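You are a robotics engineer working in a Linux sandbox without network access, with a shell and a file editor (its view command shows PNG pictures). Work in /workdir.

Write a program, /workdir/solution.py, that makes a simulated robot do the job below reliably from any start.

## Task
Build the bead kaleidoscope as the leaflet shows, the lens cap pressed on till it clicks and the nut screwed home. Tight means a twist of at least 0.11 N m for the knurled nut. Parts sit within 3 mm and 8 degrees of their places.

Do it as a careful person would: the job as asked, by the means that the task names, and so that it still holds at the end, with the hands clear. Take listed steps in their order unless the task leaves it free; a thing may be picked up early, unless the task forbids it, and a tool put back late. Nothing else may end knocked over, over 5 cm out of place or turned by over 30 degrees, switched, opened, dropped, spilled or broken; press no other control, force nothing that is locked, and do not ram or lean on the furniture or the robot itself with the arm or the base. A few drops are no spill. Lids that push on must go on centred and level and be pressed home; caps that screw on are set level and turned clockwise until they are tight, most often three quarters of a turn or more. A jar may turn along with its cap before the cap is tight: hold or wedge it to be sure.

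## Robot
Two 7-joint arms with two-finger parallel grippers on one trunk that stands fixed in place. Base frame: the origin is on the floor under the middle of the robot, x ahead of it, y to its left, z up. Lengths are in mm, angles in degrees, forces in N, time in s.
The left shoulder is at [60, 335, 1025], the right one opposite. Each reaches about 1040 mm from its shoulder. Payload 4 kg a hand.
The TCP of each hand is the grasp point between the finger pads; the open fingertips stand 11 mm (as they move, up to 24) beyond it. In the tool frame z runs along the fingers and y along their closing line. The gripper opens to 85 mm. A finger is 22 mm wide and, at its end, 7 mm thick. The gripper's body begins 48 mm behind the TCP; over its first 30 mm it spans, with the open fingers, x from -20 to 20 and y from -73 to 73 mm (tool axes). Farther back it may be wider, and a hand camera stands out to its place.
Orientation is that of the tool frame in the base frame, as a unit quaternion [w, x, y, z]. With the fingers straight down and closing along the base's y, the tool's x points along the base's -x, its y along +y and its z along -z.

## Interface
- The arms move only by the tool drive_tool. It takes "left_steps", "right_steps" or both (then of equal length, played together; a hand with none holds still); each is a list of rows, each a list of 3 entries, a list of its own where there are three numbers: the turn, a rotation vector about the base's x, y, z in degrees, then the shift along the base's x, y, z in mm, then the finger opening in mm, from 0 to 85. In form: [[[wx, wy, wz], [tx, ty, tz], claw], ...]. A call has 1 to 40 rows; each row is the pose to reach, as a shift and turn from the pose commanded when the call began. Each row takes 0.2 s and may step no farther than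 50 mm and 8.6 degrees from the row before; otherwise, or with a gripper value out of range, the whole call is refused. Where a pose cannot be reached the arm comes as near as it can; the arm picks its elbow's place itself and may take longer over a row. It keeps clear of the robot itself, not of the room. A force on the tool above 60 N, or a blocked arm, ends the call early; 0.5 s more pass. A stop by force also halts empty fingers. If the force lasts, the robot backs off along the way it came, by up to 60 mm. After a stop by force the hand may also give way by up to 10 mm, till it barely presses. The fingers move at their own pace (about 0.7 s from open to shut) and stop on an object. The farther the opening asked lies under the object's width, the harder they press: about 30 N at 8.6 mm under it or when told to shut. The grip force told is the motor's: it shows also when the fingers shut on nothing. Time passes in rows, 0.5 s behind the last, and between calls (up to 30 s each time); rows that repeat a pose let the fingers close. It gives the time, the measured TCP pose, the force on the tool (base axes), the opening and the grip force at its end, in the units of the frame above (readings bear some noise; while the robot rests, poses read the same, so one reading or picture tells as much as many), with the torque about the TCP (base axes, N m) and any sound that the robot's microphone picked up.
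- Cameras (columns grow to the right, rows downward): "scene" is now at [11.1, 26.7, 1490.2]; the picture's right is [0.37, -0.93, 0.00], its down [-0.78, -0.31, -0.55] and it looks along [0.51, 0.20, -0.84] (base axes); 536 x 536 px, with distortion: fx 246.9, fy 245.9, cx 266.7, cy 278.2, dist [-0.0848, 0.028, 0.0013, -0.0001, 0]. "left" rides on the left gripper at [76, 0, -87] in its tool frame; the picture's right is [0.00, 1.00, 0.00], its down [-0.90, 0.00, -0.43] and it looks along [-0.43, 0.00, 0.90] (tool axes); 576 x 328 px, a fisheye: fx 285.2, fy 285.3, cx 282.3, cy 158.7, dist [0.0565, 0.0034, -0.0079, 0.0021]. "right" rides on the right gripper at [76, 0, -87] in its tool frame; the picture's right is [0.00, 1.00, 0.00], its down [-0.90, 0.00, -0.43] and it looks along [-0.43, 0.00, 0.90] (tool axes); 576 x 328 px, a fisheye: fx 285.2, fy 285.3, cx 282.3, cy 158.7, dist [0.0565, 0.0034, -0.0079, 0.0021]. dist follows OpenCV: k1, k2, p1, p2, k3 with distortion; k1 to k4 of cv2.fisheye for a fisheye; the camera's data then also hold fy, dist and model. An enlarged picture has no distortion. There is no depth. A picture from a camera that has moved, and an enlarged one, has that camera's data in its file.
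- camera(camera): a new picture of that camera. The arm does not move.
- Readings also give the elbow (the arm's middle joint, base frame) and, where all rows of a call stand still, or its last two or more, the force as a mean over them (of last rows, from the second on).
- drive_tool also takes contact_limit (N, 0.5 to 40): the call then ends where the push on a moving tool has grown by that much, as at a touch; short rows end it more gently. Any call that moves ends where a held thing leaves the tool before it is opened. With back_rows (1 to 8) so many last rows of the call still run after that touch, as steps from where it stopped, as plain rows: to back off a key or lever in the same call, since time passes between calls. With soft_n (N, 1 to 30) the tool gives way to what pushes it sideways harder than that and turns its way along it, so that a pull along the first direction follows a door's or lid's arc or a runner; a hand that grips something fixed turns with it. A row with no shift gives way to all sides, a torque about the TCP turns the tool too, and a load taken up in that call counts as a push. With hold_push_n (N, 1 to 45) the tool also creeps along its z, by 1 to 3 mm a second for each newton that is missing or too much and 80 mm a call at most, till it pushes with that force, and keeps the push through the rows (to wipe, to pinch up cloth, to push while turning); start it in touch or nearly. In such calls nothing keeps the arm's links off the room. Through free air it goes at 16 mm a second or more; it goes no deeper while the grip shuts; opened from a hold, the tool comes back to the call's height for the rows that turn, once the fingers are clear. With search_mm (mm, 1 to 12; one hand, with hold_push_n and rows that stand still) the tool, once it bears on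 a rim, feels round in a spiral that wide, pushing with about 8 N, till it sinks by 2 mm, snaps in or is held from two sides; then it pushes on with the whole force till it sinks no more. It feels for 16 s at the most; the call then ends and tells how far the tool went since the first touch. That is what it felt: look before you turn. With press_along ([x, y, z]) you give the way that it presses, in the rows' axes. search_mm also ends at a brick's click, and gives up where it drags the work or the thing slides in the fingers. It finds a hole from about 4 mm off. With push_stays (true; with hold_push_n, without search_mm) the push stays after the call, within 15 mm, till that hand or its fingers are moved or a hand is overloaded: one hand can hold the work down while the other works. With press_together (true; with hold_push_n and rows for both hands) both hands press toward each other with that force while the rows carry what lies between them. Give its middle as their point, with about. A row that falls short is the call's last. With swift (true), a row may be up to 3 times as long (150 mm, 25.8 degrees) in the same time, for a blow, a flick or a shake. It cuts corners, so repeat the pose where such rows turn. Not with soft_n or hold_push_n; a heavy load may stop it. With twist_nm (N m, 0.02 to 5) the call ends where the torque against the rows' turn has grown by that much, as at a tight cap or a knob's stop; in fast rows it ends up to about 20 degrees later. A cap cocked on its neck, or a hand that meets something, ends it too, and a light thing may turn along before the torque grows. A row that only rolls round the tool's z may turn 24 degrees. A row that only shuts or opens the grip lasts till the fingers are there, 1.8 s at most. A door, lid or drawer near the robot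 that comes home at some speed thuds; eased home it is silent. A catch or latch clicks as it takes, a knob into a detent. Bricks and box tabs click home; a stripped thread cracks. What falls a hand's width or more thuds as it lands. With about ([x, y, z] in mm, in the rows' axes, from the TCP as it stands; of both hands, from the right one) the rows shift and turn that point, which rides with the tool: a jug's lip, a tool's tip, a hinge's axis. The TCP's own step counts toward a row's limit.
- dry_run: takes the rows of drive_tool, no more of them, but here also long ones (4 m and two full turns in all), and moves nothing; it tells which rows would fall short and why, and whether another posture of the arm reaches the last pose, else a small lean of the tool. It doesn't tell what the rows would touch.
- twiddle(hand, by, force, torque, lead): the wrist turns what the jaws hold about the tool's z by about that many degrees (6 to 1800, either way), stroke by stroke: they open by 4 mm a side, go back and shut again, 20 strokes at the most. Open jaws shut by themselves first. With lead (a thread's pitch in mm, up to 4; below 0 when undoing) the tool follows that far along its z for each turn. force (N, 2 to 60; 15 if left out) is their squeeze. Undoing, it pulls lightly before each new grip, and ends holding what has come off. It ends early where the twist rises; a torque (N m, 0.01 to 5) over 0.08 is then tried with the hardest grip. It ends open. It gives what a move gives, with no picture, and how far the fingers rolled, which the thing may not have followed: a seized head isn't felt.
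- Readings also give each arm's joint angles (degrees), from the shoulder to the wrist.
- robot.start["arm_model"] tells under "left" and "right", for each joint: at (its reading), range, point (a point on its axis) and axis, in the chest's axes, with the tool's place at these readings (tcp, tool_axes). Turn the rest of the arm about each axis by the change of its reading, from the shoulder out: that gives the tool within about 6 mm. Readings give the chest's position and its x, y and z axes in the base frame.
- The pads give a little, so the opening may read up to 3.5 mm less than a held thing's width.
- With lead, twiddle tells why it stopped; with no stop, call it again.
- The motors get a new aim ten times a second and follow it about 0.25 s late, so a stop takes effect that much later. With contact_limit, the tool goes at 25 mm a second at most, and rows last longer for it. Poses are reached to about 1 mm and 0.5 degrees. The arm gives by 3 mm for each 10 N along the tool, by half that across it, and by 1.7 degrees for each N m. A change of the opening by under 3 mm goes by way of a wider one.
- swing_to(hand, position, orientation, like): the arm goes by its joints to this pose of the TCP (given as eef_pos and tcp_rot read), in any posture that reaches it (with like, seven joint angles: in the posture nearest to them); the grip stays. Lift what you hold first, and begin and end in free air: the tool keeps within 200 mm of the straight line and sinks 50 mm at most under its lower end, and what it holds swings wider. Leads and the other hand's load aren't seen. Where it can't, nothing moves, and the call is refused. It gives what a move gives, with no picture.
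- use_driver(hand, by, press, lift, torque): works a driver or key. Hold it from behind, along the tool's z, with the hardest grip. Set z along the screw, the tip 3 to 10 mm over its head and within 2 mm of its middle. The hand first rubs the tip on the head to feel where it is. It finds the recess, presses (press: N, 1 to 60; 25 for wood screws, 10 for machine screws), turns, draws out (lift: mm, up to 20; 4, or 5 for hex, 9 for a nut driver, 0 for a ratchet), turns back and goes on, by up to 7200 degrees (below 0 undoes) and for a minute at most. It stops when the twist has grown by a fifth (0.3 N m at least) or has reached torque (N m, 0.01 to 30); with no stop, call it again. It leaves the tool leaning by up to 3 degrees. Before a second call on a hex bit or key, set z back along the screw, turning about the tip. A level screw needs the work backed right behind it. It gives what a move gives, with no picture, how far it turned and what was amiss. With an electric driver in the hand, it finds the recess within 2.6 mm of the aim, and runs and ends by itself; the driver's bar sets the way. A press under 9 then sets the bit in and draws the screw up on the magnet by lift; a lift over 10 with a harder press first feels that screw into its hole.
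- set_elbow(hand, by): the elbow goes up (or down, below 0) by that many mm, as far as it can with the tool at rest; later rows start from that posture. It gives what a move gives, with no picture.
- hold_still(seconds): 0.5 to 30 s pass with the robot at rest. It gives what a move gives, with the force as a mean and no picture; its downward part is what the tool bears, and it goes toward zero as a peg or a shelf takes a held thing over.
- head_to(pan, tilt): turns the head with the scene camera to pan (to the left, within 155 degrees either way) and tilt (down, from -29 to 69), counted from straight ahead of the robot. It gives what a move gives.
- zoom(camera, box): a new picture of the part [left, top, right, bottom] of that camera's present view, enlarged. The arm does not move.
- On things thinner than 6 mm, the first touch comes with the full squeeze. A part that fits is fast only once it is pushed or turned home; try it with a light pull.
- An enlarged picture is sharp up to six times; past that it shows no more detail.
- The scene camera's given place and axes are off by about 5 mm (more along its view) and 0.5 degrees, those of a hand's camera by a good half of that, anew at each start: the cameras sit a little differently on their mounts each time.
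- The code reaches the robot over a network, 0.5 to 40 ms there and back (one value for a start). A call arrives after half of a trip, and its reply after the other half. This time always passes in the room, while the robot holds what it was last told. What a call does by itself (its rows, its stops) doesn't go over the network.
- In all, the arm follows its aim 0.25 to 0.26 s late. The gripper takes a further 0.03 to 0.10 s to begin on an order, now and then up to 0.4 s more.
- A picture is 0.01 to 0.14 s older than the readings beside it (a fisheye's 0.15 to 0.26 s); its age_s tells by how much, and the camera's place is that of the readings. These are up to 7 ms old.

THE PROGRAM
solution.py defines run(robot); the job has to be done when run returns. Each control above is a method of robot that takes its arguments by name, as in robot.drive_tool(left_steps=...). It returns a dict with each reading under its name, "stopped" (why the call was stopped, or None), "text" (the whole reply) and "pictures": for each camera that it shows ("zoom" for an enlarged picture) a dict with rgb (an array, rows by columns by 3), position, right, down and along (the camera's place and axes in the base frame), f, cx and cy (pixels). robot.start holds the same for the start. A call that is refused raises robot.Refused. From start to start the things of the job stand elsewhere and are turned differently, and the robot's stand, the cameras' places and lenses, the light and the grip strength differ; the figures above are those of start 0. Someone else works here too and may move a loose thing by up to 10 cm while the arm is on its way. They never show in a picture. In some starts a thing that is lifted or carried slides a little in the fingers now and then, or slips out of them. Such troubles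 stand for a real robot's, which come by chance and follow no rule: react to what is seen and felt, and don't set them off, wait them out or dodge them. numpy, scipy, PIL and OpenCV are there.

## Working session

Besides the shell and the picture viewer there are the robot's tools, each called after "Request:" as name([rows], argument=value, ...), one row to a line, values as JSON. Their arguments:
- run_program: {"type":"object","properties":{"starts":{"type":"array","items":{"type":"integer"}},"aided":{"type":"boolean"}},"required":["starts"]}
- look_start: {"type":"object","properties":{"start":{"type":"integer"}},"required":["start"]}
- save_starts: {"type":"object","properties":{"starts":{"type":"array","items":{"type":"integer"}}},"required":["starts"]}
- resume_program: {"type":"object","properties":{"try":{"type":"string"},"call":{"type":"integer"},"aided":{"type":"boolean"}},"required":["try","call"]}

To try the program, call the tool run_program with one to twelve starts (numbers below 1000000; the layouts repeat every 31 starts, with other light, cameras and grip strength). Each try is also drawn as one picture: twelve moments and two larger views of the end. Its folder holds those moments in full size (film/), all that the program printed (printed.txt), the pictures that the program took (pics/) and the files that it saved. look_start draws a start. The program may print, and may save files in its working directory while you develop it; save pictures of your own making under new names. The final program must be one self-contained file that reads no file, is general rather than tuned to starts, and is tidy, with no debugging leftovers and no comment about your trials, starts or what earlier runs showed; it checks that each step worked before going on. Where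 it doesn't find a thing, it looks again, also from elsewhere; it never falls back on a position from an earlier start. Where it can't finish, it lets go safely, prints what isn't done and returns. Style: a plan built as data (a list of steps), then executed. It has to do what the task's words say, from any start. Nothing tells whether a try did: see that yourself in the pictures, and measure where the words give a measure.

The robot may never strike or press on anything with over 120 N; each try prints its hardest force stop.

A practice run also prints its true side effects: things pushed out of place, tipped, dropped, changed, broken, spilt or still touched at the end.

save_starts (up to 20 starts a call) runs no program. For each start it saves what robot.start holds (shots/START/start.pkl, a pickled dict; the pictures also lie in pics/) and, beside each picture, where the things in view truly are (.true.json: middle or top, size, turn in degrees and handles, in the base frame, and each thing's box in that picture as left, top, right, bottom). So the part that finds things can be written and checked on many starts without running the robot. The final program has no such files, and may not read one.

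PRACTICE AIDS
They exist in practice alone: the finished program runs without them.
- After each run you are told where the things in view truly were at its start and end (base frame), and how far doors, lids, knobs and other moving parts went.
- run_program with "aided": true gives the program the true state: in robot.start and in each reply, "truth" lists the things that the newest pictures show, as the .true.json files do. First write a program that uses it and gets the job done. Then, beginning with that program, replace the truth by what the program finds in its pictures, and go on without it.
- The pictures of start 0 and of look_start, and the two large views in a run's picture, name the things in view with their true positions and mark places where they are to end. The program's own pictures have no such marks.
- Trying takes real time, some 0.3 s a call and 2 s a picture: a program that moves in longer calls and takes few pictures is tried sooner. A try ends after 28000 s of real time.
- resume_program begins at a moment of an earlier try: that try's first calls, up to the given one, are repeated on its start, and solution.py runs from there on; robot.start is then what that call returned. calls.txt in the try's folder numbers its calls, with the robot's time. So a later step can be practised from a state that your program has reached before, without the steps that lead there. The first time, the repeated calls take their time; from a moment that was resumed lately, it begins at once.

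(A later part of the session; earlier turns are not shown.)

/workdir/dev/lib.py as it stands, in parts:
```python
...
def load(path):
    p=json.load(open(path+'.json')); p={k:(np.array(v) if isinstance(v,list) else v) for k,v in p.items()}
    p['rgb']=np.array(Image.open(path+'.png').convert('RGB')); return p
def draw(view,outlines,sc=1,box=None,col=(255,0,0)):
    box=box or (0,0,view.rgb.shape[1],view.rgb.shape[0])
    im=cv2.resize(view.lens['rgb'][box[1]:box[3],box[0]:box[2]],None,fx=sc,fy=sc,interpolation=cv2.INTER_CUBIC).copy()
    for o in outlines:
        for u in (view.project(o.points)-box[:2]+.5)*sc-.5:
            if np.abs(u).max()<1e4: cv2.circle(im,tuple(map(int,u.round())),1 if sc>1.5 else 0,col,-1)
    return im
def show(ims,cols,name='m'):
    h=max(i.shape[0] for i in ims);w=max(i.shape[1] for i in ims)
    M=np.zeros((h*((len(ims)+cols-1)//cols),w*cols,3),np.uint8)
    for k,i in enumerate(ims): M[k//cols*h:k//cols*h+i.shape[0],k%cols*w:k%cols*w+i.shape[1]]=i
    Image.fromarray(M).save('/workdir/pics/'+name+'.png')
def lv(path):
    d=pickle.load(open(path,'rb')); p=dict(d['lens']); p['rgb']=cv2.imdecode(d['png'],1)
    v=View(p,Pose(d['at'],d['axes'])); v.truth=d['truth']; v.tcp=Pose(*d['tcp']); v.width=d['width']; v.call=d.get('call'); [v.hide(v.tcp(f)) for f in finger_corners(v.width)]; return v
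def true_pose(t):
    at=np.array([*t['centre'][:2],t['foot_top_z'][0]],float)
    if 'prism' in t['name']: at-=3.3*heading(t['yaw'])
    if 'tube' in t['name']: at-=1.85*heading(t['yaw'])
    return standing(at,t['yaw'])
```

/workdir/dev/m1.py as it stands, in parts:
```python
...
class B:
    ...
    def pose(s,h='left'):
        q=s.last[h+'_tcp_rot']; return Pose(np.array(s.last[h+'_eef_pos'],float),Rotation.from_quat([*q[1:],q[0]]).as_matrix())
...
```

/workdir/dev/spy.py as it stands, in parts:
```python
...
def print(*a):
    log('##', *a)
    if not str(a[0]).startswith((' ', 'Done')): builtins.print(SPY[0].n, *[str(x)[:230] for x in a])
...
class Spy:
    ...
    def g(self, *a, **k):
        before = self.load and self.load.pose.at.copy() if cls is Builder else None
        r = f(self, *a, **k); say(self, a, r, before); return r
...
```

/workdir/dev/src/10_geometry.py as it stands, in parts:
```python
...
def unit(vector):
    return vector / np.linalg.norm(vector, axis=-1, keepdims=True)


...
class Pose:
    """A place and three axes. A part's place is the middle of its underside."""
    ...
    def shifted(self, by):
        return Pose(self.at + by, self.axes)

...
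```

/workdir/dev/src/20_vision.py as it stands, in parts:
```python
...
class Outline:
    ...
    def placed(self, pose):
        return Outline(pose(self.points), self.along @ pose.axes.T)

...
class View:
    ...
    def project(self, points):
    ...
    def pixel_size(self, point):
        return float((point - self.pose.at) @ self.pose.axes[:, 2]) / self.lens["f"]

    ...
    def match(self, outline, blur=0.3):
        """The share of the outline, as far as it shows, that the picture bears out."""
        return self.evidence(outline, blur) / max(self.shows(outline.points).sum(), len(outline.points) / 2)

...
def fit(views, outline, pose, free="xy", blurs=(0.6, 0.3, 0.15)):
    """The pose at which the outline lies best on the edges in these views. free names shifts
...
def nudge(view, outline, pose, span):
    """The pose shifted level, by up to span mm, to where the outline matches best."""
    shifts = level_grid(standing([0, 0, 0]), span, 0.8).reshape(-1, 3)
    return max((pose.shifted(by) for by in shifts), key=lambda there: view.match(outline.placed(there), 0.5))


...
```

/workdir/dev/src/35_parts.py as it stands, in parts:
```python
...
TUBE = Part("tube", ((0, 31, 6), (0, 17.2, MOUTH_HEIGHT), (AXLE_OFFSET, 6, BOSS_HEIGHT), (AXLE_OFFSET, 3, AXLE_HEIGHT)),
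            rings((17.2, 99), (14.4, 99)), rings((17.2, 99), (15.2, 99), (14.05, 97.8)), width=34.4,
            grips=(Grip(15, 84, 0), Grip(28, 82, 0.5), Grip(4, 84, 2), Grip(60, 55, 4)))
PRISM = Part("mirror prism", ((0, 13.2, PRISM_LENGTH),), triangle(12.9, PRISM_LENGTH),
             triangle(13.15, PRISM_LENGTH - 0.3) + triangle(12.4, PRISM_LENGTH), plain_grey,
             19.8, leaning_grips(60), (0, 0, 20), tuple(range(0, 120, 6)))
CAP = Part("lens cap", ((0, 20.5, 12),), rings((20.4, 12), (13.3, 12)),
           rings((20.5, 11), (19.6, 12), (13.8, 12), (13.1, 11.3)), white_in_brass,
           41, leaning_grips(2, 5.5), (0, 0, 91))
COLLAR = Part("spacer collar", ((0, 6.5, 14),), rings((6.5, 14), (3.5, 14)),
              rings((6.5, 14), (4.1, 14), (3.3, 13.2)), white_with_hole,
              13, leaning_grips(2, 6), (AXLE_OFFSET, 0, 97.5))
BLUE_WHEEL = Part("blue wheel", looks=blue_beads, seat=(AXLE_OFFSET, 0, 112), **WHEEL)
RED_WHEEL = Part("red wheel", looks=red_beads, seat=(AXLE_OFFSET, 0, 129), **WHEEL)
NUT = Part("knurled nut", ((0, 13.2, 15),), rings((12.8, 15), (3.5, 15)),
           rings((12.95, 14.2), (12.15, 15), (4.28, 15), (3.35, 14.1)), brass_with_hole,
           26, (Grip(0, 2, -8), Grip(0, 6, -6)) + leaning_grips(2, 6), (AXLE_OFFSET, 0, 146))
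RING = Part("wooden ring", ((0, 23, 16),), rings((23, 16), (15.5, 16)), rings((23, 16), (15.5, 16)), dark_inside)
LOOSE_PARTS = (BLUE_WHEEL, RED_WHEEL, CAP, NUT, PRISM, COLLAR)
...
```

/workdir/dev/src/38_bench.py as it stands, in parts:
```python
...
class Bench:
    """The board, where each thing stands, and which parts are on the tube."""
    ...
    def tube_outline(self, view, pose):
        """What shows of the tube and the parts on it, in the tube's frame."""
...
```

```bash
cd /workdir/runs; for s in 1 2 5; do echo == $s; grep -v "       \. \| view \|noted" 012_start$s/trace.txt | sed 's/array//g; s/np.float64//g; s/Grasp(grip=Grip//' | cut -c1-175 | awk -v s=$s '(s==1 && $1>=124 && $1<160) || (s==1 && $1>300) || s!=1' ; done
```

```text
== 1
124   222  666 close spacer collar [772.9 337.8 737.3] 0 ('err', ([-1.1, -0.2, -1.7]), '', 'tilt', 0)
128   227  674 TOOK spacer collar (pitch=25, low=2, cost=0), yaw=(360.0), opening=29) [-7.2  0.  28.1]
131   232  689 load [-5.8  0.5 26.1] moved [ 1.4  0.5 -2. ] [572.  306.4 910.6] -9 ('err', ([-0. , -0.6,  0.6]), '', 'tilt', 1)
131   232  689 seat [593.7 303.7 737.3] match 0.55 [565.3 308.3 737.3] -9 ('err', ([-0.9, -1. , -1.7]), 0, 'tilt', 0)
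136   245  715 lowered True height 100.2 (([594., 304., 837.]), 60.0, 1) (([566.2, 309.3, 739. ]), -10.0, 0)
141   251  732 ##    seat spacer collar [-0.7 -0.1  4.4] 0.5500542
141   251  732 SEATED spacer collar False [565.3 308.3 737.3] -9 ('err', ([-0.9, -1. , -1.7]), 1, 'tilt', 0) (([594., 304., 837.]), 60.0, 0)
301   511 1516 load [-9.2  0.1 33.1] moved [-0.2  0.  -0.2] [547.1 310.5 908.5] -20 ('err', ([-0.9, -0.5,  0.5]), '', 'tilt', 1)
301   511 1516 seat None match 0.21 [566.3 308.  737.3] -10 ('err', ([ 0.1, -1.4, -1.7]), 0, 'tilt', 0)
305   517 1540 load [-9.4  0.  33.1] moved [-0.2 -0.1  0. ] [546.7 311.5 908. ] -20 ('err', ([-0.3, -0.5, -0. ]), '', 'tilt', 1)
305   517 1540 seat None match 0.15 [566.2 307.6 737.3] -10 ('err', ([ 0. , -1.7, -1.7]), 0, 'tilt', 0)
307   520 1553 ## put the blue wheel on the axle: the tube cannot be made out from close by
319   541 1580 SEATED blue wheel False [566.6 307.9 737.3] -10 ('err', ([ 0.4, -1.4, -1.7]), 0, 'tilt', 0) (([550., 462., 739.]), -97.0, 0)
324   552 1603 close blue wheel [548.8 461.4 737.3] 0 ('err', ([-1.2, -0.6, -1.7]), '', 'tilt', 0)
328   558 1608 TOOK blue wheel (pitch=25, low=8, cost=0), yaw=(370.0), opening=34) [-9.2 -0.  32.9]
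331   562 1619 load [-8.5  0.4 31.6] moved [ 0.6  0.4 -1.3] [546.9 310.7 909.7] -20 ('err', ([-0.1, -0.3,  0.7]), '', 'tilt', 1)
331   562 1619 seat None match 0.10 [566.6 307.9 737.3] -10 ('err', ([ 0.4, -1.4, -1.7]), 0, 'tilt', 0)
335   569 1643 load [-8.5 -0.  31.9] moved [ 0.1 -0.4  0.3] [546.4 311.1 907.6] -20 ('err', ([-0.6,  0.1,  0.6]), '', 'tilt', 1)
335   569 1643 seat None match 0.17 [566.4 307.3 737.3] -10 ('err', ([ 0.2, -2. , -1.7]), 0, 'tilt', 0)
339   575 1666 load [-12.3   0.   38. ] moved [-3.8  0.1  6.1] [546.1 311.5 900.1] -20 ('err', ([ 0.1, -0.5,  0.1]), '', 'tilt', 2)
339   575 1666 seat [594.  303.9 737.3] match 0.48 [564.9 307.  737.3] -7 ('err', ([-1.3, -2.3, -1.7]), 3, 'tilt', 0)
342   585 1676 lowered True height 112.4 (([594., 304., 850.]), -122.0, 1) (([566.2, 309.3, 739. ]), -10.0, 0)
347   591 1692 ##    seat blue wheel [-0.1 -0.2  0.8] 0.8724754
347   591 1692 SEATED blue wheel True [566.1 309.4 737.3] -11 ('err', ([-0. ,  0.1, -1.7]), -1, 'tilt', 0) (([594., 304., 851.]), -122.0, 0)
347   591 1692 ## Done: put the blue wheel on the axle
348   593 1694 ## put the red wheel on the axle: the left hand did not get through (out of reach)
353   599 1709 SEATED red wheel False [566.1 309.4 737.3] -11 ('err', ([-0. ,  0.1, -1.7]), -1, 'tilt', 0) (([764., 124., 739.]), -174.0, 0)
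354   601 1711 ## put the red wheel on the axle: the left hand did not get through (out of reach)
359   606 1729 SEATED red wheel False [566.1 309.4 737.3] -11 ('err', ([-0. ,  0.1, -1.7]), -1, 'tilt', 0) (([764., 124., 739.]), -174.0, 0)
360   609 1731 ## put the red wheel on the axle: the left hand did not get through (out of reach)
365   614 1748 SEATED red wheel False [566.1 309.4 737.3] -11 ('err', ([-0. ,  0.1, -1.7]), -1, 'tilt', 0) (([764., 124., 739.]), -174.0, 0)
366   616 1751 ## put the red wheel on the axle: the left hand did not get through (out of reach)
371   622 1767 SEATED red wheel False [566.1 309.4 737.3] -11 ('err', ([-0. ,  0.1, -1.7]), -1, 'tilt', 0) (([764., 124., 739.]), -174.0, 0)
372   624 1770 ## put the red wheel on the axle: the left hand did not get through (out of reach)
377   629 1785 SEATED red wheel False [566.1 309.4 737.3] -11 ('err', ([-0. ,  0.1, -1.7]), -1, 'tilt', 0) (([764., 124., 739.]), -174.0, 0)
377   629 1785 ## Not done: put the red wheel on the axle; screw the knurled nut home; take both hands away
== 2
 12    24   86 ## Done: find the board and the parts
 17    43  127 close tube [548.9 522.  739.8] 129 ('err', ([-0.5, -0.2,  0.8]), 29, 'tilt', 0)
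 21    53  138 TOOK tube (pitch=15, low=84, cost=0), yaw=(460.418885438683), opening=50.4) [-26.1   0.  105.9]
 26    63  150 ## Done: stand the tube within easy reach
 32    75  186 close mirror prism [468.1 364.9 739.8] 94 ('err', ([0.3, 0. , 0.8]), 0, 'tilt', 0)
 36    81  196 TOOK mirror prism (pitch=25, low=60, cost=0), yaw=(363.90116078628625), opening=35.8) [-32.2   3.3  81.1]
 39    86  216 load [-36.5   3.4  84. ] moved [-4.3  0.1  2.9] [522.5 494.9 906.9] 131 ('err', ([-1.6, -1.2, -3.1]), 1, 'tilt', 1)
 39    86  216 seat [552.3 520.5 739.8] match 0.70 [552.3 520.5 739.8] 42 ('err', ([ 0.1, -0.2,  0.8]), 31, 'tilt', 0)
 42    99  239 lowered True height 34.1 (([552.1, 521.1, 776. ]), -110.0, 1) (([552.2, 520.6, 739. ]), 12.0, 0)
 47   103  257 ##    seat mirror prism [0.8 1.4 8.1] 0.9845348
 47   103  257 SEATED mirror prism True [552.1 520.4 739.8] 12 ('err', ([-0.1, -0.2,  0.8]), 0, 'tilt', 0) (([553.1, 522.1, 759. ]), -109.0, 0)
 47   103  257 ## Done: slide the mirror prism into the tube
 52   116  294 close lens cap [563.6 408.6 739.8] 0 ('err', ([ 0.6, -0.4,  0.8]), '', 'tilt', 0)
 56   122  299 TOOK lens cap (pitch=25, low=2, cost=0), yaw=(370.0), opening=57) [-7.5  0.  25.6]
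 59   126  319 load [-7.5 -0.  25.8] moved [-0.  -0.   0.2] [510.6 512.2 910. ] 3 ('err', ([-0.4,  0.2,  1. ]), '', 'tilt', 0)
 59   126  319 seat [552.8 520.8 739.8] match 0.86 [552.8 520.9 739.8] 12 ('err', ([0.6, 0.2, 0.8]), 0, 'tilt', 0)
 63   135  336 lowered True height 92.3 (([553., 521., 831.]), 61.0, 1) (([552.2, 520.6, 739. ]), 12.0, 0)
 67   143  353 ## press the lens cap on till it clicks: the left hand did not get through (out of reach)
131   236  738 ## press the lens cap on till it clicks: the lens cap is nowhere to be seen
136   242  751 ##    seat lens cap [ 0.1 -0.  -0.7] 0.9395553
136   242  751 SEATED lens cap True [552.9 520.8 739.8] 11 ('err', ([0.8, 0.1, 0.8]), 0, 'tilt', 0) (([553., 521., 830.]), 59.0, 0)
136   242  751 ## Done: press the lens cap on till it clicks
141   255  783 close spacer collar [693.6 353.9 739.8] 0 ('err', ([-0.4, -0.1,  0.8]), '', 'tilt', 0)
145   260  790 TOOK spacer collar (pitch=25, low=2, cost=0), yaw=(360.0), opening=29) [-9.7  0.  27.6]
148   264  806 load [-9.8 -0.1 26.8] moved [-0.1 -0.1 -0.8] [560.9 522.3 911.9] 11 ('err', ([-0.1,  0.3,  0.9]), '', 'tilt', 0)
148   264  806 seat [580.2 526.3 739.8] match 0.53 [552.5 520.6 739.8] 12 ('err', ([0.3, 0. , 0.8]), 1, 'tilt', 0)
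152   277  832 lowered True height 98.4 (([582., 527., 837.]), -10.0, 0) (([553.2, 520.6, 739. ]), 13.0, 0)
157   282  848 ##    seat spacer collar [0.  0.  1.1] 0.5925126
157   282  848 SEATED spacer collar False [552.5 520.6 739.8] 12 ('err', ([-0.7,  0.1,  0.8]), -1, 'tilt', 0) (([582., 527., 837.]), -10.0, 0)
166   297  902 ## put the spacer collar on the axle: the left hand did not get through (out of reach)
171   304  919 ##    seat spacer collar [-0.1  0.   0.9] 0.5708728
171   304  919 SEATED spacer collar False [553.  521.1 739.8] 12 ('err', ([-0.2,  0.5,  0.8]), -1, 'tilt', 0) (([582., 527., 837.]), -10.0, 0)
180   318  980 ## put the spacer collar on the axle: the left hand did not get through (out of reach)
185   324  995 ##    seat spacer collar [-0.  -0.   0.7] 0.6068721
185   324  995 SEATED spacer collar True [553.3 520.8 739.8] 13 ('err', ([0.1, 0.2, 0.8]), 0, 'tilt', 0) (([582., 527., 837.]), -10.0, 0)
185   324  995 ## Done: put the spacer collar on the axle
190   337 1027 close blue wheel [760.8 177.4 739.8] 0 ('err', ([-0.2,  0.4,  0.8]), '', 'tilt', 0)
194   343 1033 TOOK blue wheel (pitch=25, low=8, cost=0), yaw=(350.0), opening=34) [-9.  -0.  33.4]
197   349 1054 load [-9.6 -0.  34.2] moved [-0.6 -0.   0.7] [533.9 517.3 908.1] 23 ('err', ([-0.1,  0.3,  1.1]), '', 'tilt', 1)
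197   349 1054 seat [581.1 526.8 739.8] match 0.43 [553.  521.6 739.8] 10 ('err', ([-0.2,  1. ,  0.8]), -3, 'tilt', 0)
200   359 1071 lowered True height 111.2 (([581., 527., 850.]), -24.0, 1) (([553.2, 520.6, 739. ]), 13.0, 0)
205   364 1087 ##    seat blue wheel [-0.  -0.  -0.8] 0.91608113
205   364 1087 SEATED blue wheel True [552.7 521.  739.8] 12 ('err', ([-0.5,  0.4,  0.8]), -1, 'tilt', 0) (([581., 527., 851.]), -24.0, 0)
205   364 1087 ## Done: put the blue wheel on the axle
210   377 1120 close red wheel [646.  238.  739.8] 0 ('err', ([ 0. , -0. ,  0.8]), '', 'tilt', 0)
214   382 1127 TOOK red wheel (pitch=25, low=8, cost=0), yaw=(350.0), opening=34) [-9.8  0.  33.7]
217   387 1144 load [-14.   -0.   39.1] moved [-4.2 -0.   5.4] [531.9 515.5 905.3] 22 ('err', ([-2.1, -0.5, -5.7]), '', 'tilt', 0)
217   387 1144 seat [580.8 527.2 739.8] match 0.74 [552.6 520.9 739.8] 12 ('err', ([-0.6,  0.3,  0.8]), -1, 'tilt', 0)
220   395 1158 lowered False height 124.5 (([582., 527., 870.]), 101.0, 0) (([553.2, 520.6, 739. ]), 13.0, 0)
223   398 1173 load [-12.7  -0.2  37.6] moved [ 1.4 -0.2 -1.5] [532.9 515.8 913.5] 22 ('err', ([-1.1, -0.2, -3.5]), '', 'tilt', 0)
223   398 1173 seat [580.7 527.2 739.8] match 0.79 [552.9 520.3 739.8] 14 ('err', ([-0.3, -0.3,  0.8]), 1, 'tilt', 0)
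226   406 1182 lowered False height 124.9 (([581., 527., 869.]), 101.0, 0) (([553.2, 520.6, 739. ]), 13.0, 0)
229   408 1195 load [-10.    0.1  34.5] moved [ 2.6  0.3 -3.1] [534.3 515.7 915.1] 24 ('err', ([ 0.3, -0.3,  0.1]), '', 'tilt', 0)
229   408 1195 seat [580.9 526.8 739.8] match 0.80 [553.2 519.  739.8] 16 ('err', ([ 0. , -1.6,  0.8]), 3, 'tilt', 0)
232   417 1208 lowered True height 127.9 (([581., 527., 868.]), 103.0, 0) (([553.2, 520.6, 739. ]), 13.0, 0)
237   422 1224 ##    seat red wheel [ 0.4  0.1 -2.3] 0.93237984
237   422 1224 SEATED red wheel True [554.5 513.8 739.8] 28 ('err', ([ 1.3, -6.7,  0.8]), 15, 'tilt', 0) (([581., 527., 868.]), 103.0, 0)
237   422 1224 ## Done: put the red wheel on the axle
242   434 1250 ## screw the knurled nut home: the knurled nut is not where it was seen
250   450 1279 close knurled nut [672.3 299.6 739.8] 0 ('err', ([ 0.3, -0.4,  0.8]), '', 'tilt', 0)
254   455 1285 TOOK knurled nut (pitch=0, low=2, cost=-8), yaw=(360.0), opening=42) [-0.2  0.  25.7]
257   460 1305 load [-0.6  0.2 25.9] moved [-0.3  0.2  0.2] [560.6 516.2 909.2] 28 ('err', ([0.6, 0.2, 0.2]), '', 'tilt', 1)
257   460 1305 seat [581.3 526.8 739.8] match 0.67 [556.4 512.8 739.8] 29 ('err', ([ 3.2, -7.8,  0.8]), 16, 'tilt', 0)
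263   472 1335 load [-0.4 -0.1 25.7] moved [ 0.2 -0.2 -0.2] [561.7 515.8 909.8] 29 ('err', ([ 0.7, -0.2,  0.8]), '', 'tilt', 1)
263   472 1335 seat [585.2 526.1 739.8] match 0.65 [560.8 511.1 739.8] 32 ('err', ([ 3.6, -8.5,  0.8]), 18, 'tilt', 0)
266   477 1348 lowered True height 154.9 (([585., 525., 894.]), 137.0, 1) (([558.2, 518.6, 739. ]), 13.0, 0)
315   595 1660 twist 0.18000000000000002
324   609 1682 ##    seat knurled nut [-0.   0.1  0.1] 0.7597931
324   609 1682 SEATED knurled nut True [557.6 518.6 739.8] 12 ('err', ([-0.6,  0. ,  0.8]), -1, 'tilt', 0) (([586., 525., 886.]), -3.0, 0)
324   609 1682 ## Done: screw the knurled nut home
325   612 1685 ## Done: take both hands away
== 5
 12    21   84 ## Done: find the board and the parts
 17    40  122 close tube [681.  401.1 738.2] 139 ('err', ([ 1. , -0.3, -0.8]), 18, 'tilt', 0)
 21    50  134 TOOK tube (pitch=15, low=84, cost=0), yaw=(470.6597229095034), opening=50.4) [-25.6  -0.  106. ]
 26    61  149 ## Done: stand the tube within easy reach
 32    74  186 close mirror prism [592.3 525.6 738.2] 92 ('err', ([-0.7,  0.1, -0.8]), -1, 'tilt', 0)
 36    80  196 TOOK mirror prism (pitch=25, low=60, cost=0), yaw=(362.70032090389884), opening=35.8) [-33.6   3.3  80.9]
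 39    84  215 load [-33.9   3.2  81.6] moved [-0.3 -0.1  0.7] [602.3 348.1 909.2] 118 ('err', ([-0.4, -0.1, -1.8]), 1, 'tilt', 1)
 39    84  215 seat [633.7 363.1 738.2] match 0.71 [633.8 363.1 738.2] 27 ('err', ([ 0.6, -0.6, -0.8]), 18, 'tilt', 0)
 42    96  236 lowered True height 38.8 (([633.7, 363.2, 778. ]), -3.0, 1) (([633.2, 363.7, 739. ]), 9.0, 0)
 47   101  254 ##    seat mirror prism [ 0.5 -0.4  2.4] 0.98330873
 47   101  254 SEATED mirror prism True [633.9 363.7 738.2] 10 ('err', ([ 0.8, -0. , -0.8]), 1, 'tilt', 0) (([634.7, 364.2, 759. ]), -3.0, 0)
 47   101  254 ## Done: slide the mirror prism into the tube
 52   113  290 close lens cap [602.2 237.4 738.2] 0 ('err', ([-0.8, -0.6, -0.8]), '', 'tilt', 0)
 56   119  296 TOOK lens cap (pitch=25, low=2, cost=0), yaw=(390.0), opening=57) [-8.  -0.  25.8]
 60   127  319 load [-7.7  0.1 24.3] moved [ 0.3  0.1 -1.5] [632.9 407.8 910.7] -117 ('err', ([-0.1,  0.8,  0.7]), '', 'tilt', 0)
 60   127  319 seat [633.4 364.9 738.2] match 0.58 [633.4 364.9 738.2] -143 ('err', ([ 0.2,  1.2, -0.8]), -152, 'tilt', 0)
 62   130  326 lowered False height 156.8 (([635., 365., 894.]), 60.0, 0) (([633.2, 363.7, 739. ]), 9.0, 0)
 65   132  338 load [-7.6  0.3 24.6] moved [0.1 0.2 0.2] [629.6 405.9 910.2] -117 ('err', ([-0.4,  0.9,  0.2]), '', 'tilt', 0)
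 65   132  338 seat [633.1 364.7 738.2] match 0.58 [633.1 364.7 738.2] -142 ('err', ([-0.1,  1. , -0.8]), -151, 'tilt', 0)
 67   136  344 lowered False height 150.0 (([633., 364., 888.]), 60.0, 0) (([634.2, 364.7, 739. ]), 9.0, 1)
 70   138  359 load [-7.5  0.2 24.7] moved [ 0.  -0.1  0.1] [628.2 408.6 906.3] -117 ('err', ([0.2, 0.6, 0.3]), '', 'tilt', 0)
 70   138  359 seat [633.3 364.7 738.2] match 0.60 [633.3 364.7 738.2] -143 ('err', ([ 0.1,  1. , -0.8]), -152, 'tilt', 0)
 72   142  364 lowered False height 149.2 (([632., 366., 887.]), 60.0, 0) (([634.2, 363.7, 739. ]), 9.0, 0)
 72   142  364 ## press the lens cap on till it clicks: the lens cap does not go into place
 85   163  406 ##    seat lens cap [-0.1  0.6  2.4] 0.64096236
 85   163  406 SEATED lens cap True [633.7 363.7 738.2] 100 ('err', ([ 0.5, -0. , -0.8]), 91, 'tilt', 0) (([608., 241., 739.]), 138.0, 0)
 85   163  406 ## Done: press the lens cap on till it clicks
 90   175  433 close spacer collar [626.9 498.8 738.2] 0 ('err', ([-0.1, -0.2, -0.8]), '', 'tilt', 0)
 94   180  439 TOOK spacer collar (pitch=25, low=6, cost=2), yaw=(400.0), opening=29) [-11.5  -0.   32.2]
 97   185  453 load [-9.6  0.4 30.1] moved [ 1.8  0.4 -2.1] [635.9 372.4 912.6] 40 ('err', ([-0.1,  0.4,  1.6]), '', 'tilt', 1)
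 97   185  453 seat None match 0.06 [633.2 364.  738.2] 80 ('err', ([-0. ,  0.3, -0.8]), 71, 'tilt', 0)
101   191  476 load [-10.3  -0.4  30.6] moved [-0.7 -0.7  0.5] [639.4 364.9 908. ] -30 ('err', ([ 0.4, -0.1,  1. ]), '', 'tilt', 1)
101   191  476 seat None match 0.35 [634.  363.2 738.2] 10 ('err', ([ 0.8, -0.6, -0.8]), 1, 'tilt', 0)
105   197  501 load [-10.4  -0.1  30.8] moved [-0.1  0.2  0.2] [641.2 366.1 909.4] -30 ('err', ([0.2, 0.1, 0.4]), '', 'tilt', 1)
105   197  501 seat None match 0.38 [633.6 363.  738.2] 10 ('err', ([ 0.4, -0.7, -0.8]), 1, 'tilt', 0)
107   199  513 ## put the spacer collar on the axle: the tube cannot be made out from close by
119   220  545 SEATED spacer collar False [634.  362.5 738.2] 10 ('err', ([ 0.8, -1.2, -0.8]), 1, 'tilt', 0) (([581., 268., 739.]), -74.0, 0)
124   233  573 close spacer collar [581.1 268.  738.2] 0 ('err', ([ 0.1,  0. , -0.8]), '', 'tilt', 0)
129   240  583 TOOK spacer collar (pitch=25, low=2, cost=0), yaw=(350.0), opening=29) [-7.6  0.  31.1]
132   243  597 load [-15.4  -0.   42. ] moved [-7.8 -0.  11. ] [639.3 365.5 896.7] 20 ('err', ([ -1.7,  -0.5, -13.3]), '', 'tilt', 0)
132   243  597 seat [661.8 368.9 738.2] match 0.43 [633.3 363.5 738.2] 11 ('err', ([ 0.2, -0.2, -0.8]), 2, 'tilt', 0)
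137   252  610 lowered False height 143.5 (([665., 370., 896.]), -55.0, 1) (([633.2, 363.7, 739. ]), 9.0, 0)
140   254  621 load [-15.5  -0.1  41.7] moved [-0.  -0.1 -0.3] [639.5 363.3 907.3] 21 ('err', ([ -2.5,  -0.7, -13.7]), '', 'tilt', 1)
140   254  622 seat [661.4 367.8 738.2] match 0.47 [633.2 363.2 738.2] 10 ('err', ([ 0. , -0.5, -0.8]), 1, 'tilt', 0)
143   265  638 lowered False height 93.5 (([663., 368., 845.]), -54.0, 1) (([634.2, 364.7, 739. ]), 8.0, 0)
146   267  651 load [-16.5  -0.3  43.5] moved [-1.  -0.2  1.8] [636.3 364.5 904.8] 20 ('err', ([ -2.7,  -0.5, -15.2]), '', 'tilt', 1)
146   267  652 seat [663.4 367.6 738.2] match 0.45 [634.6 365.  738.2] 6 ('err', ([-0.6, -0.9, -0.8]), 1, 'tilt', 0)
149   273  658 lowered True height 141.7 (([666., 369., 895.]), -55.0, 1) (([635.2, 365.8, 739. ]), 5.0, 0)
154   278  673 SEATED spacer collar False [634.6 365.  738.2] 6 ('err', ([-0.6, -0.9, -0.8]), 1, 'tilt', 0) (([606., 407., 736.]), 0.0, 90)
182   319  850 ## put the spacer collar on the axle: the spacer collar is nowhere to be seen
187   326  863 SEATED spacer collar False [639.5 363.2 738.2] -70 ('err', ([ 4.3, -2.6, -0.8]), -75, 'tilt', 0) (([606., 407., 736.]), 0.0, 90)
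214   367 1043 ## put the spacer collar on the axle: the left hand did not get through (out of reach)
219   372 1058 SEATED spacer collar False [639.3 363.  738.2] -69 ('err', ([ 4.2, -2.8, -0.8]), -74, 'tilt', 0) (([606., 407., 736.]), 0.0, 90)
226   384 1100 ## put the spacer collar on the axle: the left hand did not get through (out of reach)
231   389 1117 SEATED spacer collar False [639.3 363.  738.2] -69 ('err', ([ 4.2, -2.8, -0.8]), -74, 'tilt', 0) (([606., 407., 736.]), 0.0, 90)
231   389 1117 ## Not done: put the spacer collar on the axle; put the blue wheel on the axle; put the red wheel on the axle; screw the knurled nut home; take both hands away
```

```bash
cd /workdir/dev; cat >> lib.py <<'EOF'
PARTS={p.name:p for p in (TUBE,RING,*LOOSE_PARTS)}
NAMES = {TUBE: 'kaleidoscope tube', PRISM: 'mirror prism', CAP: 'lens cap', COLLAR: 'spacer collar', BLUE_WHEEL: 'blue bead wheel', RED_WHEEL: 'red bead wheel', NUT: 'knurled nut'}
def lvs(path):
    v=lv(path); d=pickle.load(open(path,'rb')); st=d['state']; v.by=d['by']; v.path=path
    v.bench=b=Bench(Pose(*st['board'])); b.fitted=[PARTS[n] for n in st['fitted']]; b.places={PARTS[n]:Pose(*x) for n,x in st['places'].items()}
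    v.load=st['load'] and (PARTS[st['load'][0]],Pose(*st['load'][1:]))
    v.tp=lambda p: true_pose(v.truth[NAMES[p]]) if NAMES[p] in v.truth else None
    return v
def views(pat,by=None):
    for f in sorted(glob.glob('/workdir/runs/'+pat+'/view*.pkl')):
        if by is None or pickle.load(open(f,'rb'))['by'] in by: yield lvs(f)
EOF
cat > t1.py <<'EOF'
from lib import *
ims=[]
for s in (0,2,5):
    v=lvs(f'/workdir/runs/012_start{s}/view005.pkl'); t=v.tp(TUBE)
    ims.append(cv2.resize(draw(v,[v.bench.tube_outline(v,t).placed(t)]),(430,430)))
    v=lvs(f'/workdir/runs/012_start{s}/view008.pkl'); t=v.tp(TUBE)
    ims.append(cv2.resize(draw(v,[v.bench.tube_outline(v,t).placed(t)]),(430,430)))
show(ims[::2]+ims[1::2],3)
EOF
python3 t1.py
```

```text
(no output)
```

View /workdir/pics/m.png

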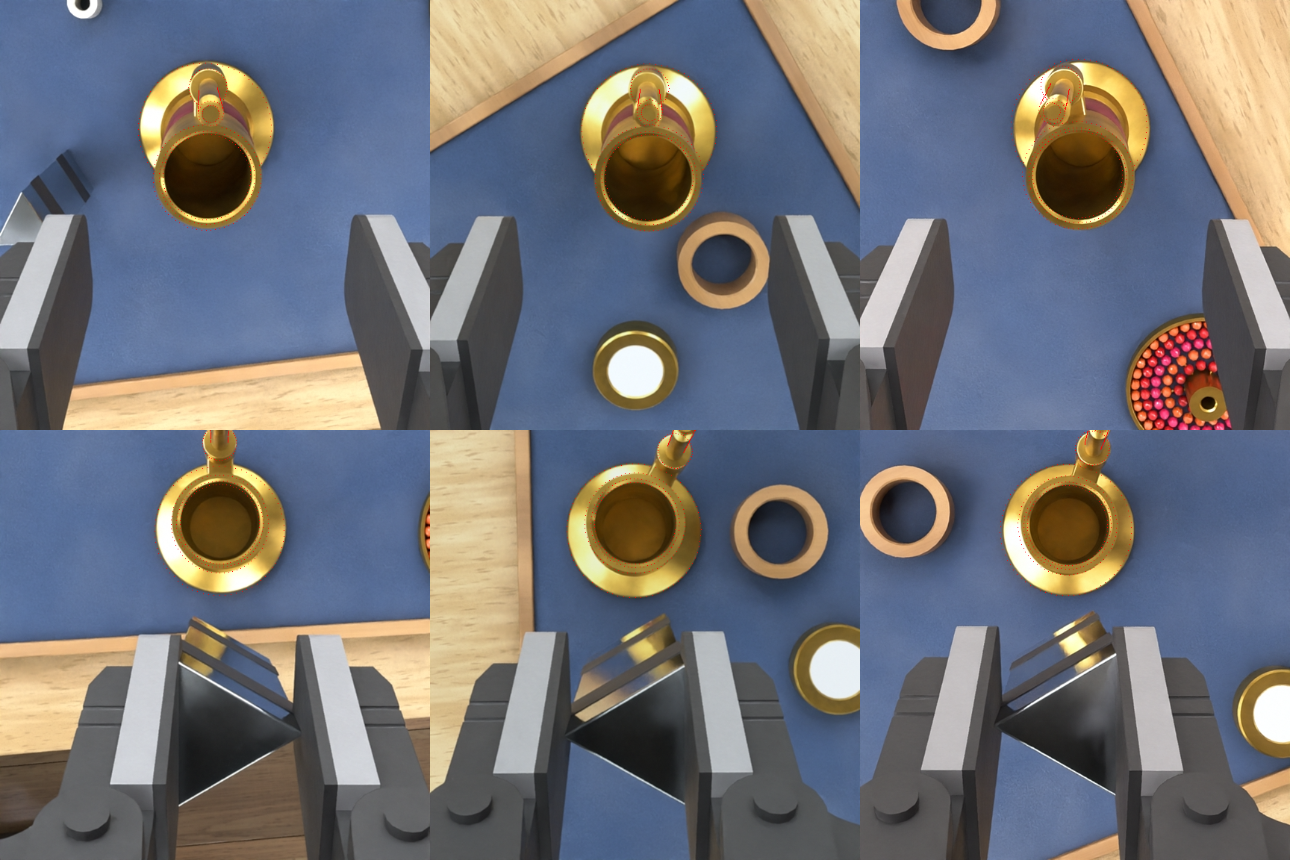

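```bash
cd /workdir/dev; cat > t1.py <<'EOF'
from lib import *
ims=[]
L=[v for v in views('012_start*',['line_up']) if v.load[0] not in (PRISM,CAP)]
for v in L:
    if (v.path.split('_')[-1][5], v.call) in [('0',70),('0',90),('0',110),('0',130),('1',195),('1',331),('1',339),('2',217),('2',263),('5',101),('5',132),('5',140)]:
        t=v.tp(TUBE); ims.append(cv2.resize(draw(v,[]),(330,330),interpolation=cv2.INTER_AREA)); print(v.path[-22:],v.call,v.load[0].name,v.rgb.shape,round(v.lens['f']))
show(ims,4)
EOF
python3 t1.py
```

```text
012_start0/view015.pkl 70 spacer collar (576, 576, 3) 1326
012_start0/view019.pkl 90 blue wheel (576, 576, 3) 796
012_start0/view023.pkl 110 red wheel (576, 576, 3) 798
012_start0/view027.pkl 130 knurled nut (576, 576, 3) 871
012_start1/view060.pkl 195 blue wheel (576, 576, 3) 830
012_start1/view096.pkl 331 blue wheel (576, 576, 3) 833
012_start1/view100.pkl 339 blue wheel (576, 576, 3) 828
012_start2/view066.pkl 217 red wheel (576, 576, 3) 862
012_start2/view075.pkl 263 knurled nut (576, 576, 3) 932
012_start5/view020.pkl 101 spacer collar (576, 576, 3) 1428
012_start5/view027.pkl 132 spacer collar (576, 576, 3) 1485
012_start5/view028.pkl 140 spacer collar (576, 576, 3) 1546
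```

View /workdir/pics/m.png

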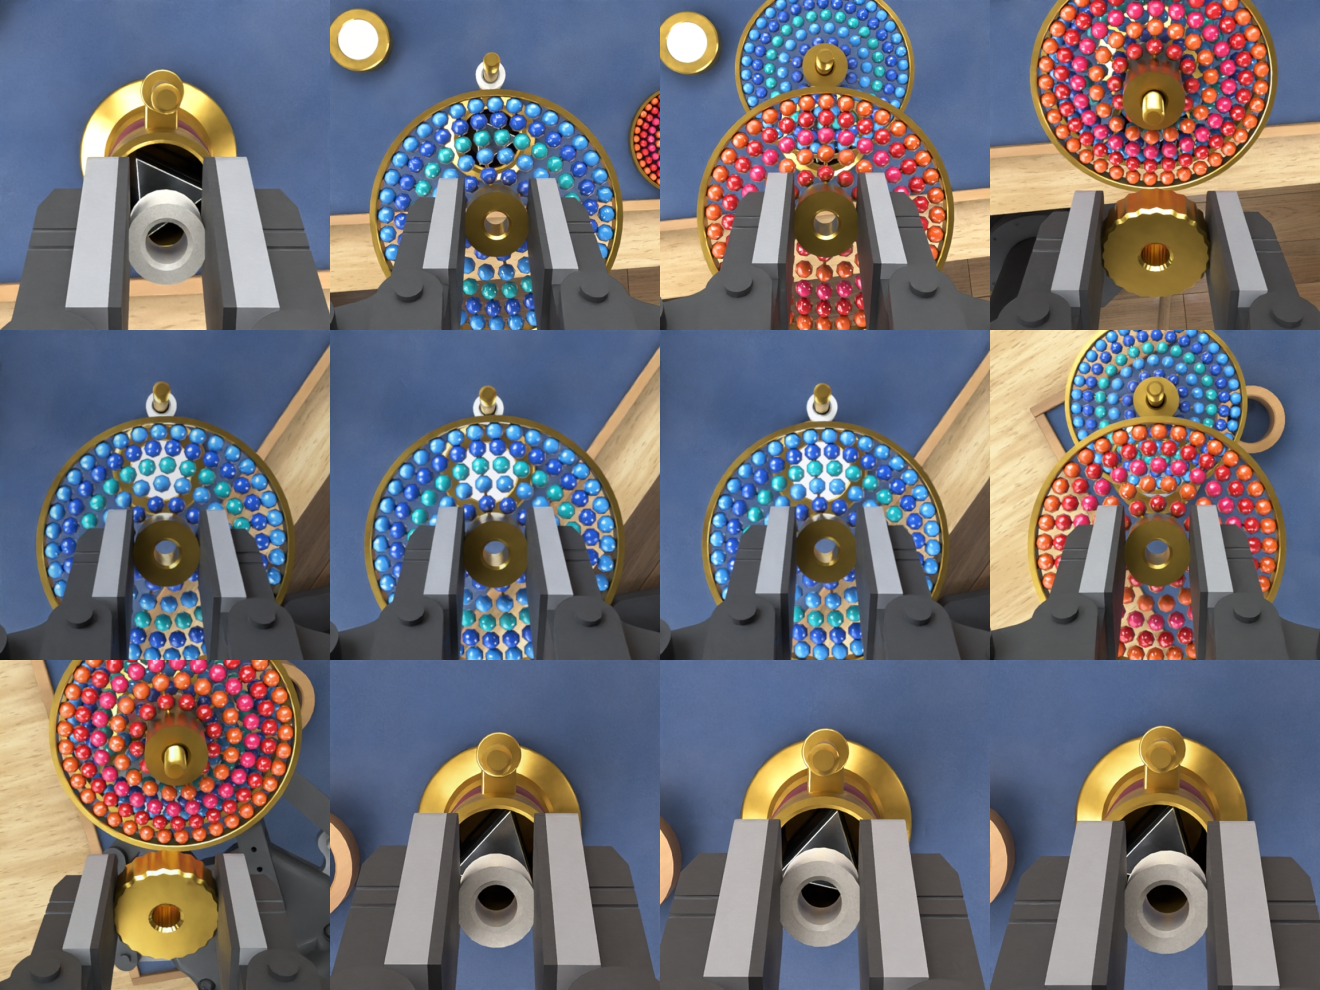

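```bash
cd /workdir/dev; sed -i 's/rings((6.5, 14), (4.1, 14), (3.3, 13.2)), white_with_hole/rings((6.5, 13.2), (5.75, 14), (4.1, 14), (3.3, 13.2)), white_with_hole/' src/35_parts.py
cat > t2.py <<'EOF'
from lib import *
for v in views(sys.argv[1],['line_up']):
    part,inh=v.load; t=v.tp(part); g=v.tcp*inh; g=Pose(g.at,g.axes)
    sight=unit(g([0,0,part.height])-v.pose.at)
    g0=g.shifted(sight*(t.at[2]-g.at[2])/sight[2])   # at true height
    out=[]
    for d in (-9,-6,-3,0,3,6,9):
        p=fit([v],part.outline,nudge(v,part.outline,g0.shifted(sight*d),2.4),'xyc' if part is PRISM else 'xy',(0.3,0.15))
        out.append((v.match(part.outline.placed(p),0.2),p))
    print(v.path[-18:-12],v.call,part.name[:6],'prior-true %.1f'%(g.at[2]-t.at[2]),np.array([o[0] for o in out]),(out[3][1].at-t.at)[:2].round(1), v.truth[NAMES[part]]['tilt'], v.truth[NAMES[part]]['seen']==v.call)
EOF
time python3 t2.py '012_*'
```

```text
start0 39 mirror prior-true 1.5 [0.94 0.92 0.94 0.94 0.95 0.94 0.94] [ 0.1 -0.7] 0 True
start0 70 spacer prior-true 0.7 [0.66 0.73 0.7  0.68 0.66 0.54 0.55] [ 0.1 -0.2] 0 True
start0 90 blue w prior-true 0.8 [0.42 0.51 0.54 0.79 0.62 0.51 0.38] [0.6 0.1] 0 True
start0 110 red wh prior-true 0.5 [0.41 0.5  0.53 0.78 0.6  0.47 0.38] [-0.1  0. ] 0 True
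start0 130 knurle prior-true 1.2 [0.48 0.6  0.72 0.75 0.68 0.56 0.42] [-0.8  0.6] 1 True
start0 136 knurle prior-true 0.9 [0.54 0.72 0.8  0.78 0.65 0.52 0.47] [-0.5  0.5] 1 True
start1 39 mirror prior-true -1.4 [0.92 0.86 0.6  0.92 0.92 0.92 0.93] [-0.8 -0.8] 0 True
start1 59 lens c prior-true 2.2 [0.48 0.68 0.89 0.89 0.73 0.58 0.51] [-0.6 -0.3] 2 True
start1 131 spacer prior-true -1.8 [0.45 0.47 0.41 0.39 0.34 0.31 0.32] [-0.2 -0.6] 1 True
start1 195 blue w prior-true -1.2 [0.47 0.55 0.62 0.79 0.62 0.5  0.45] [ 0.1 -0.4] 0 True
start1 199 blue w prior-true 0.3 [0.45 0.52 0.61 0.79 0.65 0.56 0.47] [-0.4  0.2] 1 True
start1 203 blue w prior-true 0.3 [0.43 0.42 0.57 0.75 0.61 0.53 0.44] [-0.3 -0.4] 1 True
start1 229 blue w prior-true -1.2 [0.43 0.51 0.55 0.76 0.62 0.56 0.44] [-0.4 -0.5] 0 True
start1 233 blue w prior-true 0.1 [0.42 0.36 0.49 0.75 0.63 0.56 0.43] [ 0.1 -0.6] 0 True
start1 237 blue w prior-true 0.0 [0.45 0.48 0.64 0.73 0.59 0.49 0.44] [-0.3  0.3] 1 True
start1 263 blue w prior-true -1.6 [0.44 0.51 0.52 0.81 0.7  0.57 0.43] [ 0.1 -0.5] 0 True
start1 267 blue w prior-true -0.7 [0.42 0.5  0.51 0.78 0.63 0.54 0.41] [-0.2  0. ] 1 True
start1 271 blue w prior-true 0.7 [0.45 0.49 0.63 0.79 0.66 0.56 0.4 ] [ 0.  -0.1] 1 True
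start1 297 blue w prior-true -1.3 [0.41 0.41 0.6  0.8  0.63 0.55 0.43] [0.  0.4] 0 True
start1 301 blue w prior-true 0.4 [0.43 0.44 0.64 0.77 0.59 0.5  0.42] [-1.  -0.6] 1 True
start1 305 blue w prior-true 0.1 [0.47 0.49 0.57 0.79 0.62 0.54 0.45] [-0.2 -0.5] 1 True
start1 331 blue w prior-true -0.7 [0.46 0.5  0.69 0.79 0.61 0.53 0.41] [-0.3 -0.4] 1 True
start1 335 blue w prior-true 0.8 [0.45 0.52 0.67 0.79 0.62 0.54 0.42] [-0.7  0.1] 1 True
start1 339 blue w prior-true 7.2 [0.44 0.53 0.59 0.75 0.64 0.5  0.38] [ 0.1 -0.5] 2 True
start2 39 mirror prior-true 1.4 [0.96 0.98 0.98 0.97 0.97 0.97 0.97] [-0.9 -0.9] 1 True
start2 59 lens c prior-true 1.2 [0.49 0.7  0.85 0.89 0.72 0.59 0.48] [-0.6  0.2] 0 True
start2 148 spacer prior-true 0.2 [0.52 0.5  0.46 0.45 0.38 0.33 0.32] [-0.4  0.2] 0 True
start2 197 blue w prior-true 2.0 [0.42 0.42 0.7  0.71 0.6  0.5  0.42] [-0.3  0.4] 1 True
start2 217 red wh prior-true 1.0 [0.46 0.43 0.62 0.78 0.62 0.53 0.35] [-0.7 -0.1] 0 True
start2 223 red wh prior-true -5.5 [0.45 0.41 0.63 0.76 0.59 0.5  0.32] [-0.3  0.2] 0 True
start2 229 red wh prior-true -3.8 [0.41 0.5  0.55 0.78 0.62 0.52 0.38] [ 0.3 -0.3] 0 True
start2 257 knurle prior-true 0.4 [0.59 0.7  0.79 0.79 0.75 0.62 0.55] [0.4 0.1] 1 True
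start2 263 knurle prior-true 0.6 [0.58 0.7  0.78 0.78 0.72 0.59 0.51] [ 0.2 -0.5] 1 True
start5 39 mirror prior-true -1.0 [0.95 0.92 0.95 0.95 0.92 0.96 0.94] [ 0.  -0.1] 1 True
start5 60 lens c prior-true -0.8 [0.41 0.68 0.8  0.89 0.7  0.56 0.43] [-0.1  0.9] 0 True
start5 65 lens c prior-true 0.4 [0.42 0.64 0.82 0.89 0.72 0.55 0.44] [-0.4  0.9] 0 True
start5 70 lens c prior-true 0.4 [0.41 0.57 0.79 0.9  0.75 0.6  0.45] [0.2 0.7] 0 True
start5 97 spacer prior-true -1.1 [0.78 0.81 0.77 0.73 0.66 0.53 0.55] [-0.2  0.1] 1 True
start5 101 spacer prior-true 1.7 [0.69 0.68 0.61 0.61 0.54 0.4  0.54] [ 0.1 -0.1] 1 True
start5 105 spacer prior-true 0.6 [0.67 0.68 0.6  0.57 0.55 0.43 0.45] [0.1 0. ] 1 True
start5 132 spacer prior-true -0.1 [0.71 0.7  0.64 0.61 0.57 0.51 0.41] [ 0.4 -0.2] 0 True
start5 140 spacer prior-true -13.9 [0.7  0.72 0.65 0.64 0.57 0.39 0.51] [-0.3 -0.3] 1 True
start5 146 spacer prior-true -13.2 [0.69 0.69 0.62 0.6  0.51 0.38 0.46] [-0.1  0. ] 1 True
real	0m16.637s
user	0m14.273s
sys	0m2.538s
```

```bash
cd /workdir/dev; cat > t1.py <<'EOF'
from lib import *
ims=[]
for v in views('012_*',['line_up']):
    part,inh=v.load
    if (v.path[-13],v.call) in [('0',70),('1',131),('2',148),('0',130),('2',257),('0',39)]:
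        t=v.tp(part); p=fit([v],part.outline,nudge(v,part.outline,t,2),'xyc' if part is PRISM else 'xy')
        c=v.project(p([0,0,part.height])); r=int((part.radius+3)/v.pixel_size(p([0,0,part.height])))
        box=(int(c[0])-r,int(c[1])-r,int(c[0])+r,min(576,int(c[1])+r))
        ims.append(draw(v,[part.outline.placed(p)],sc=210/r,box=box))
show(ims,3)
EOF
python3 t1.py
```

```text
(no output)
```

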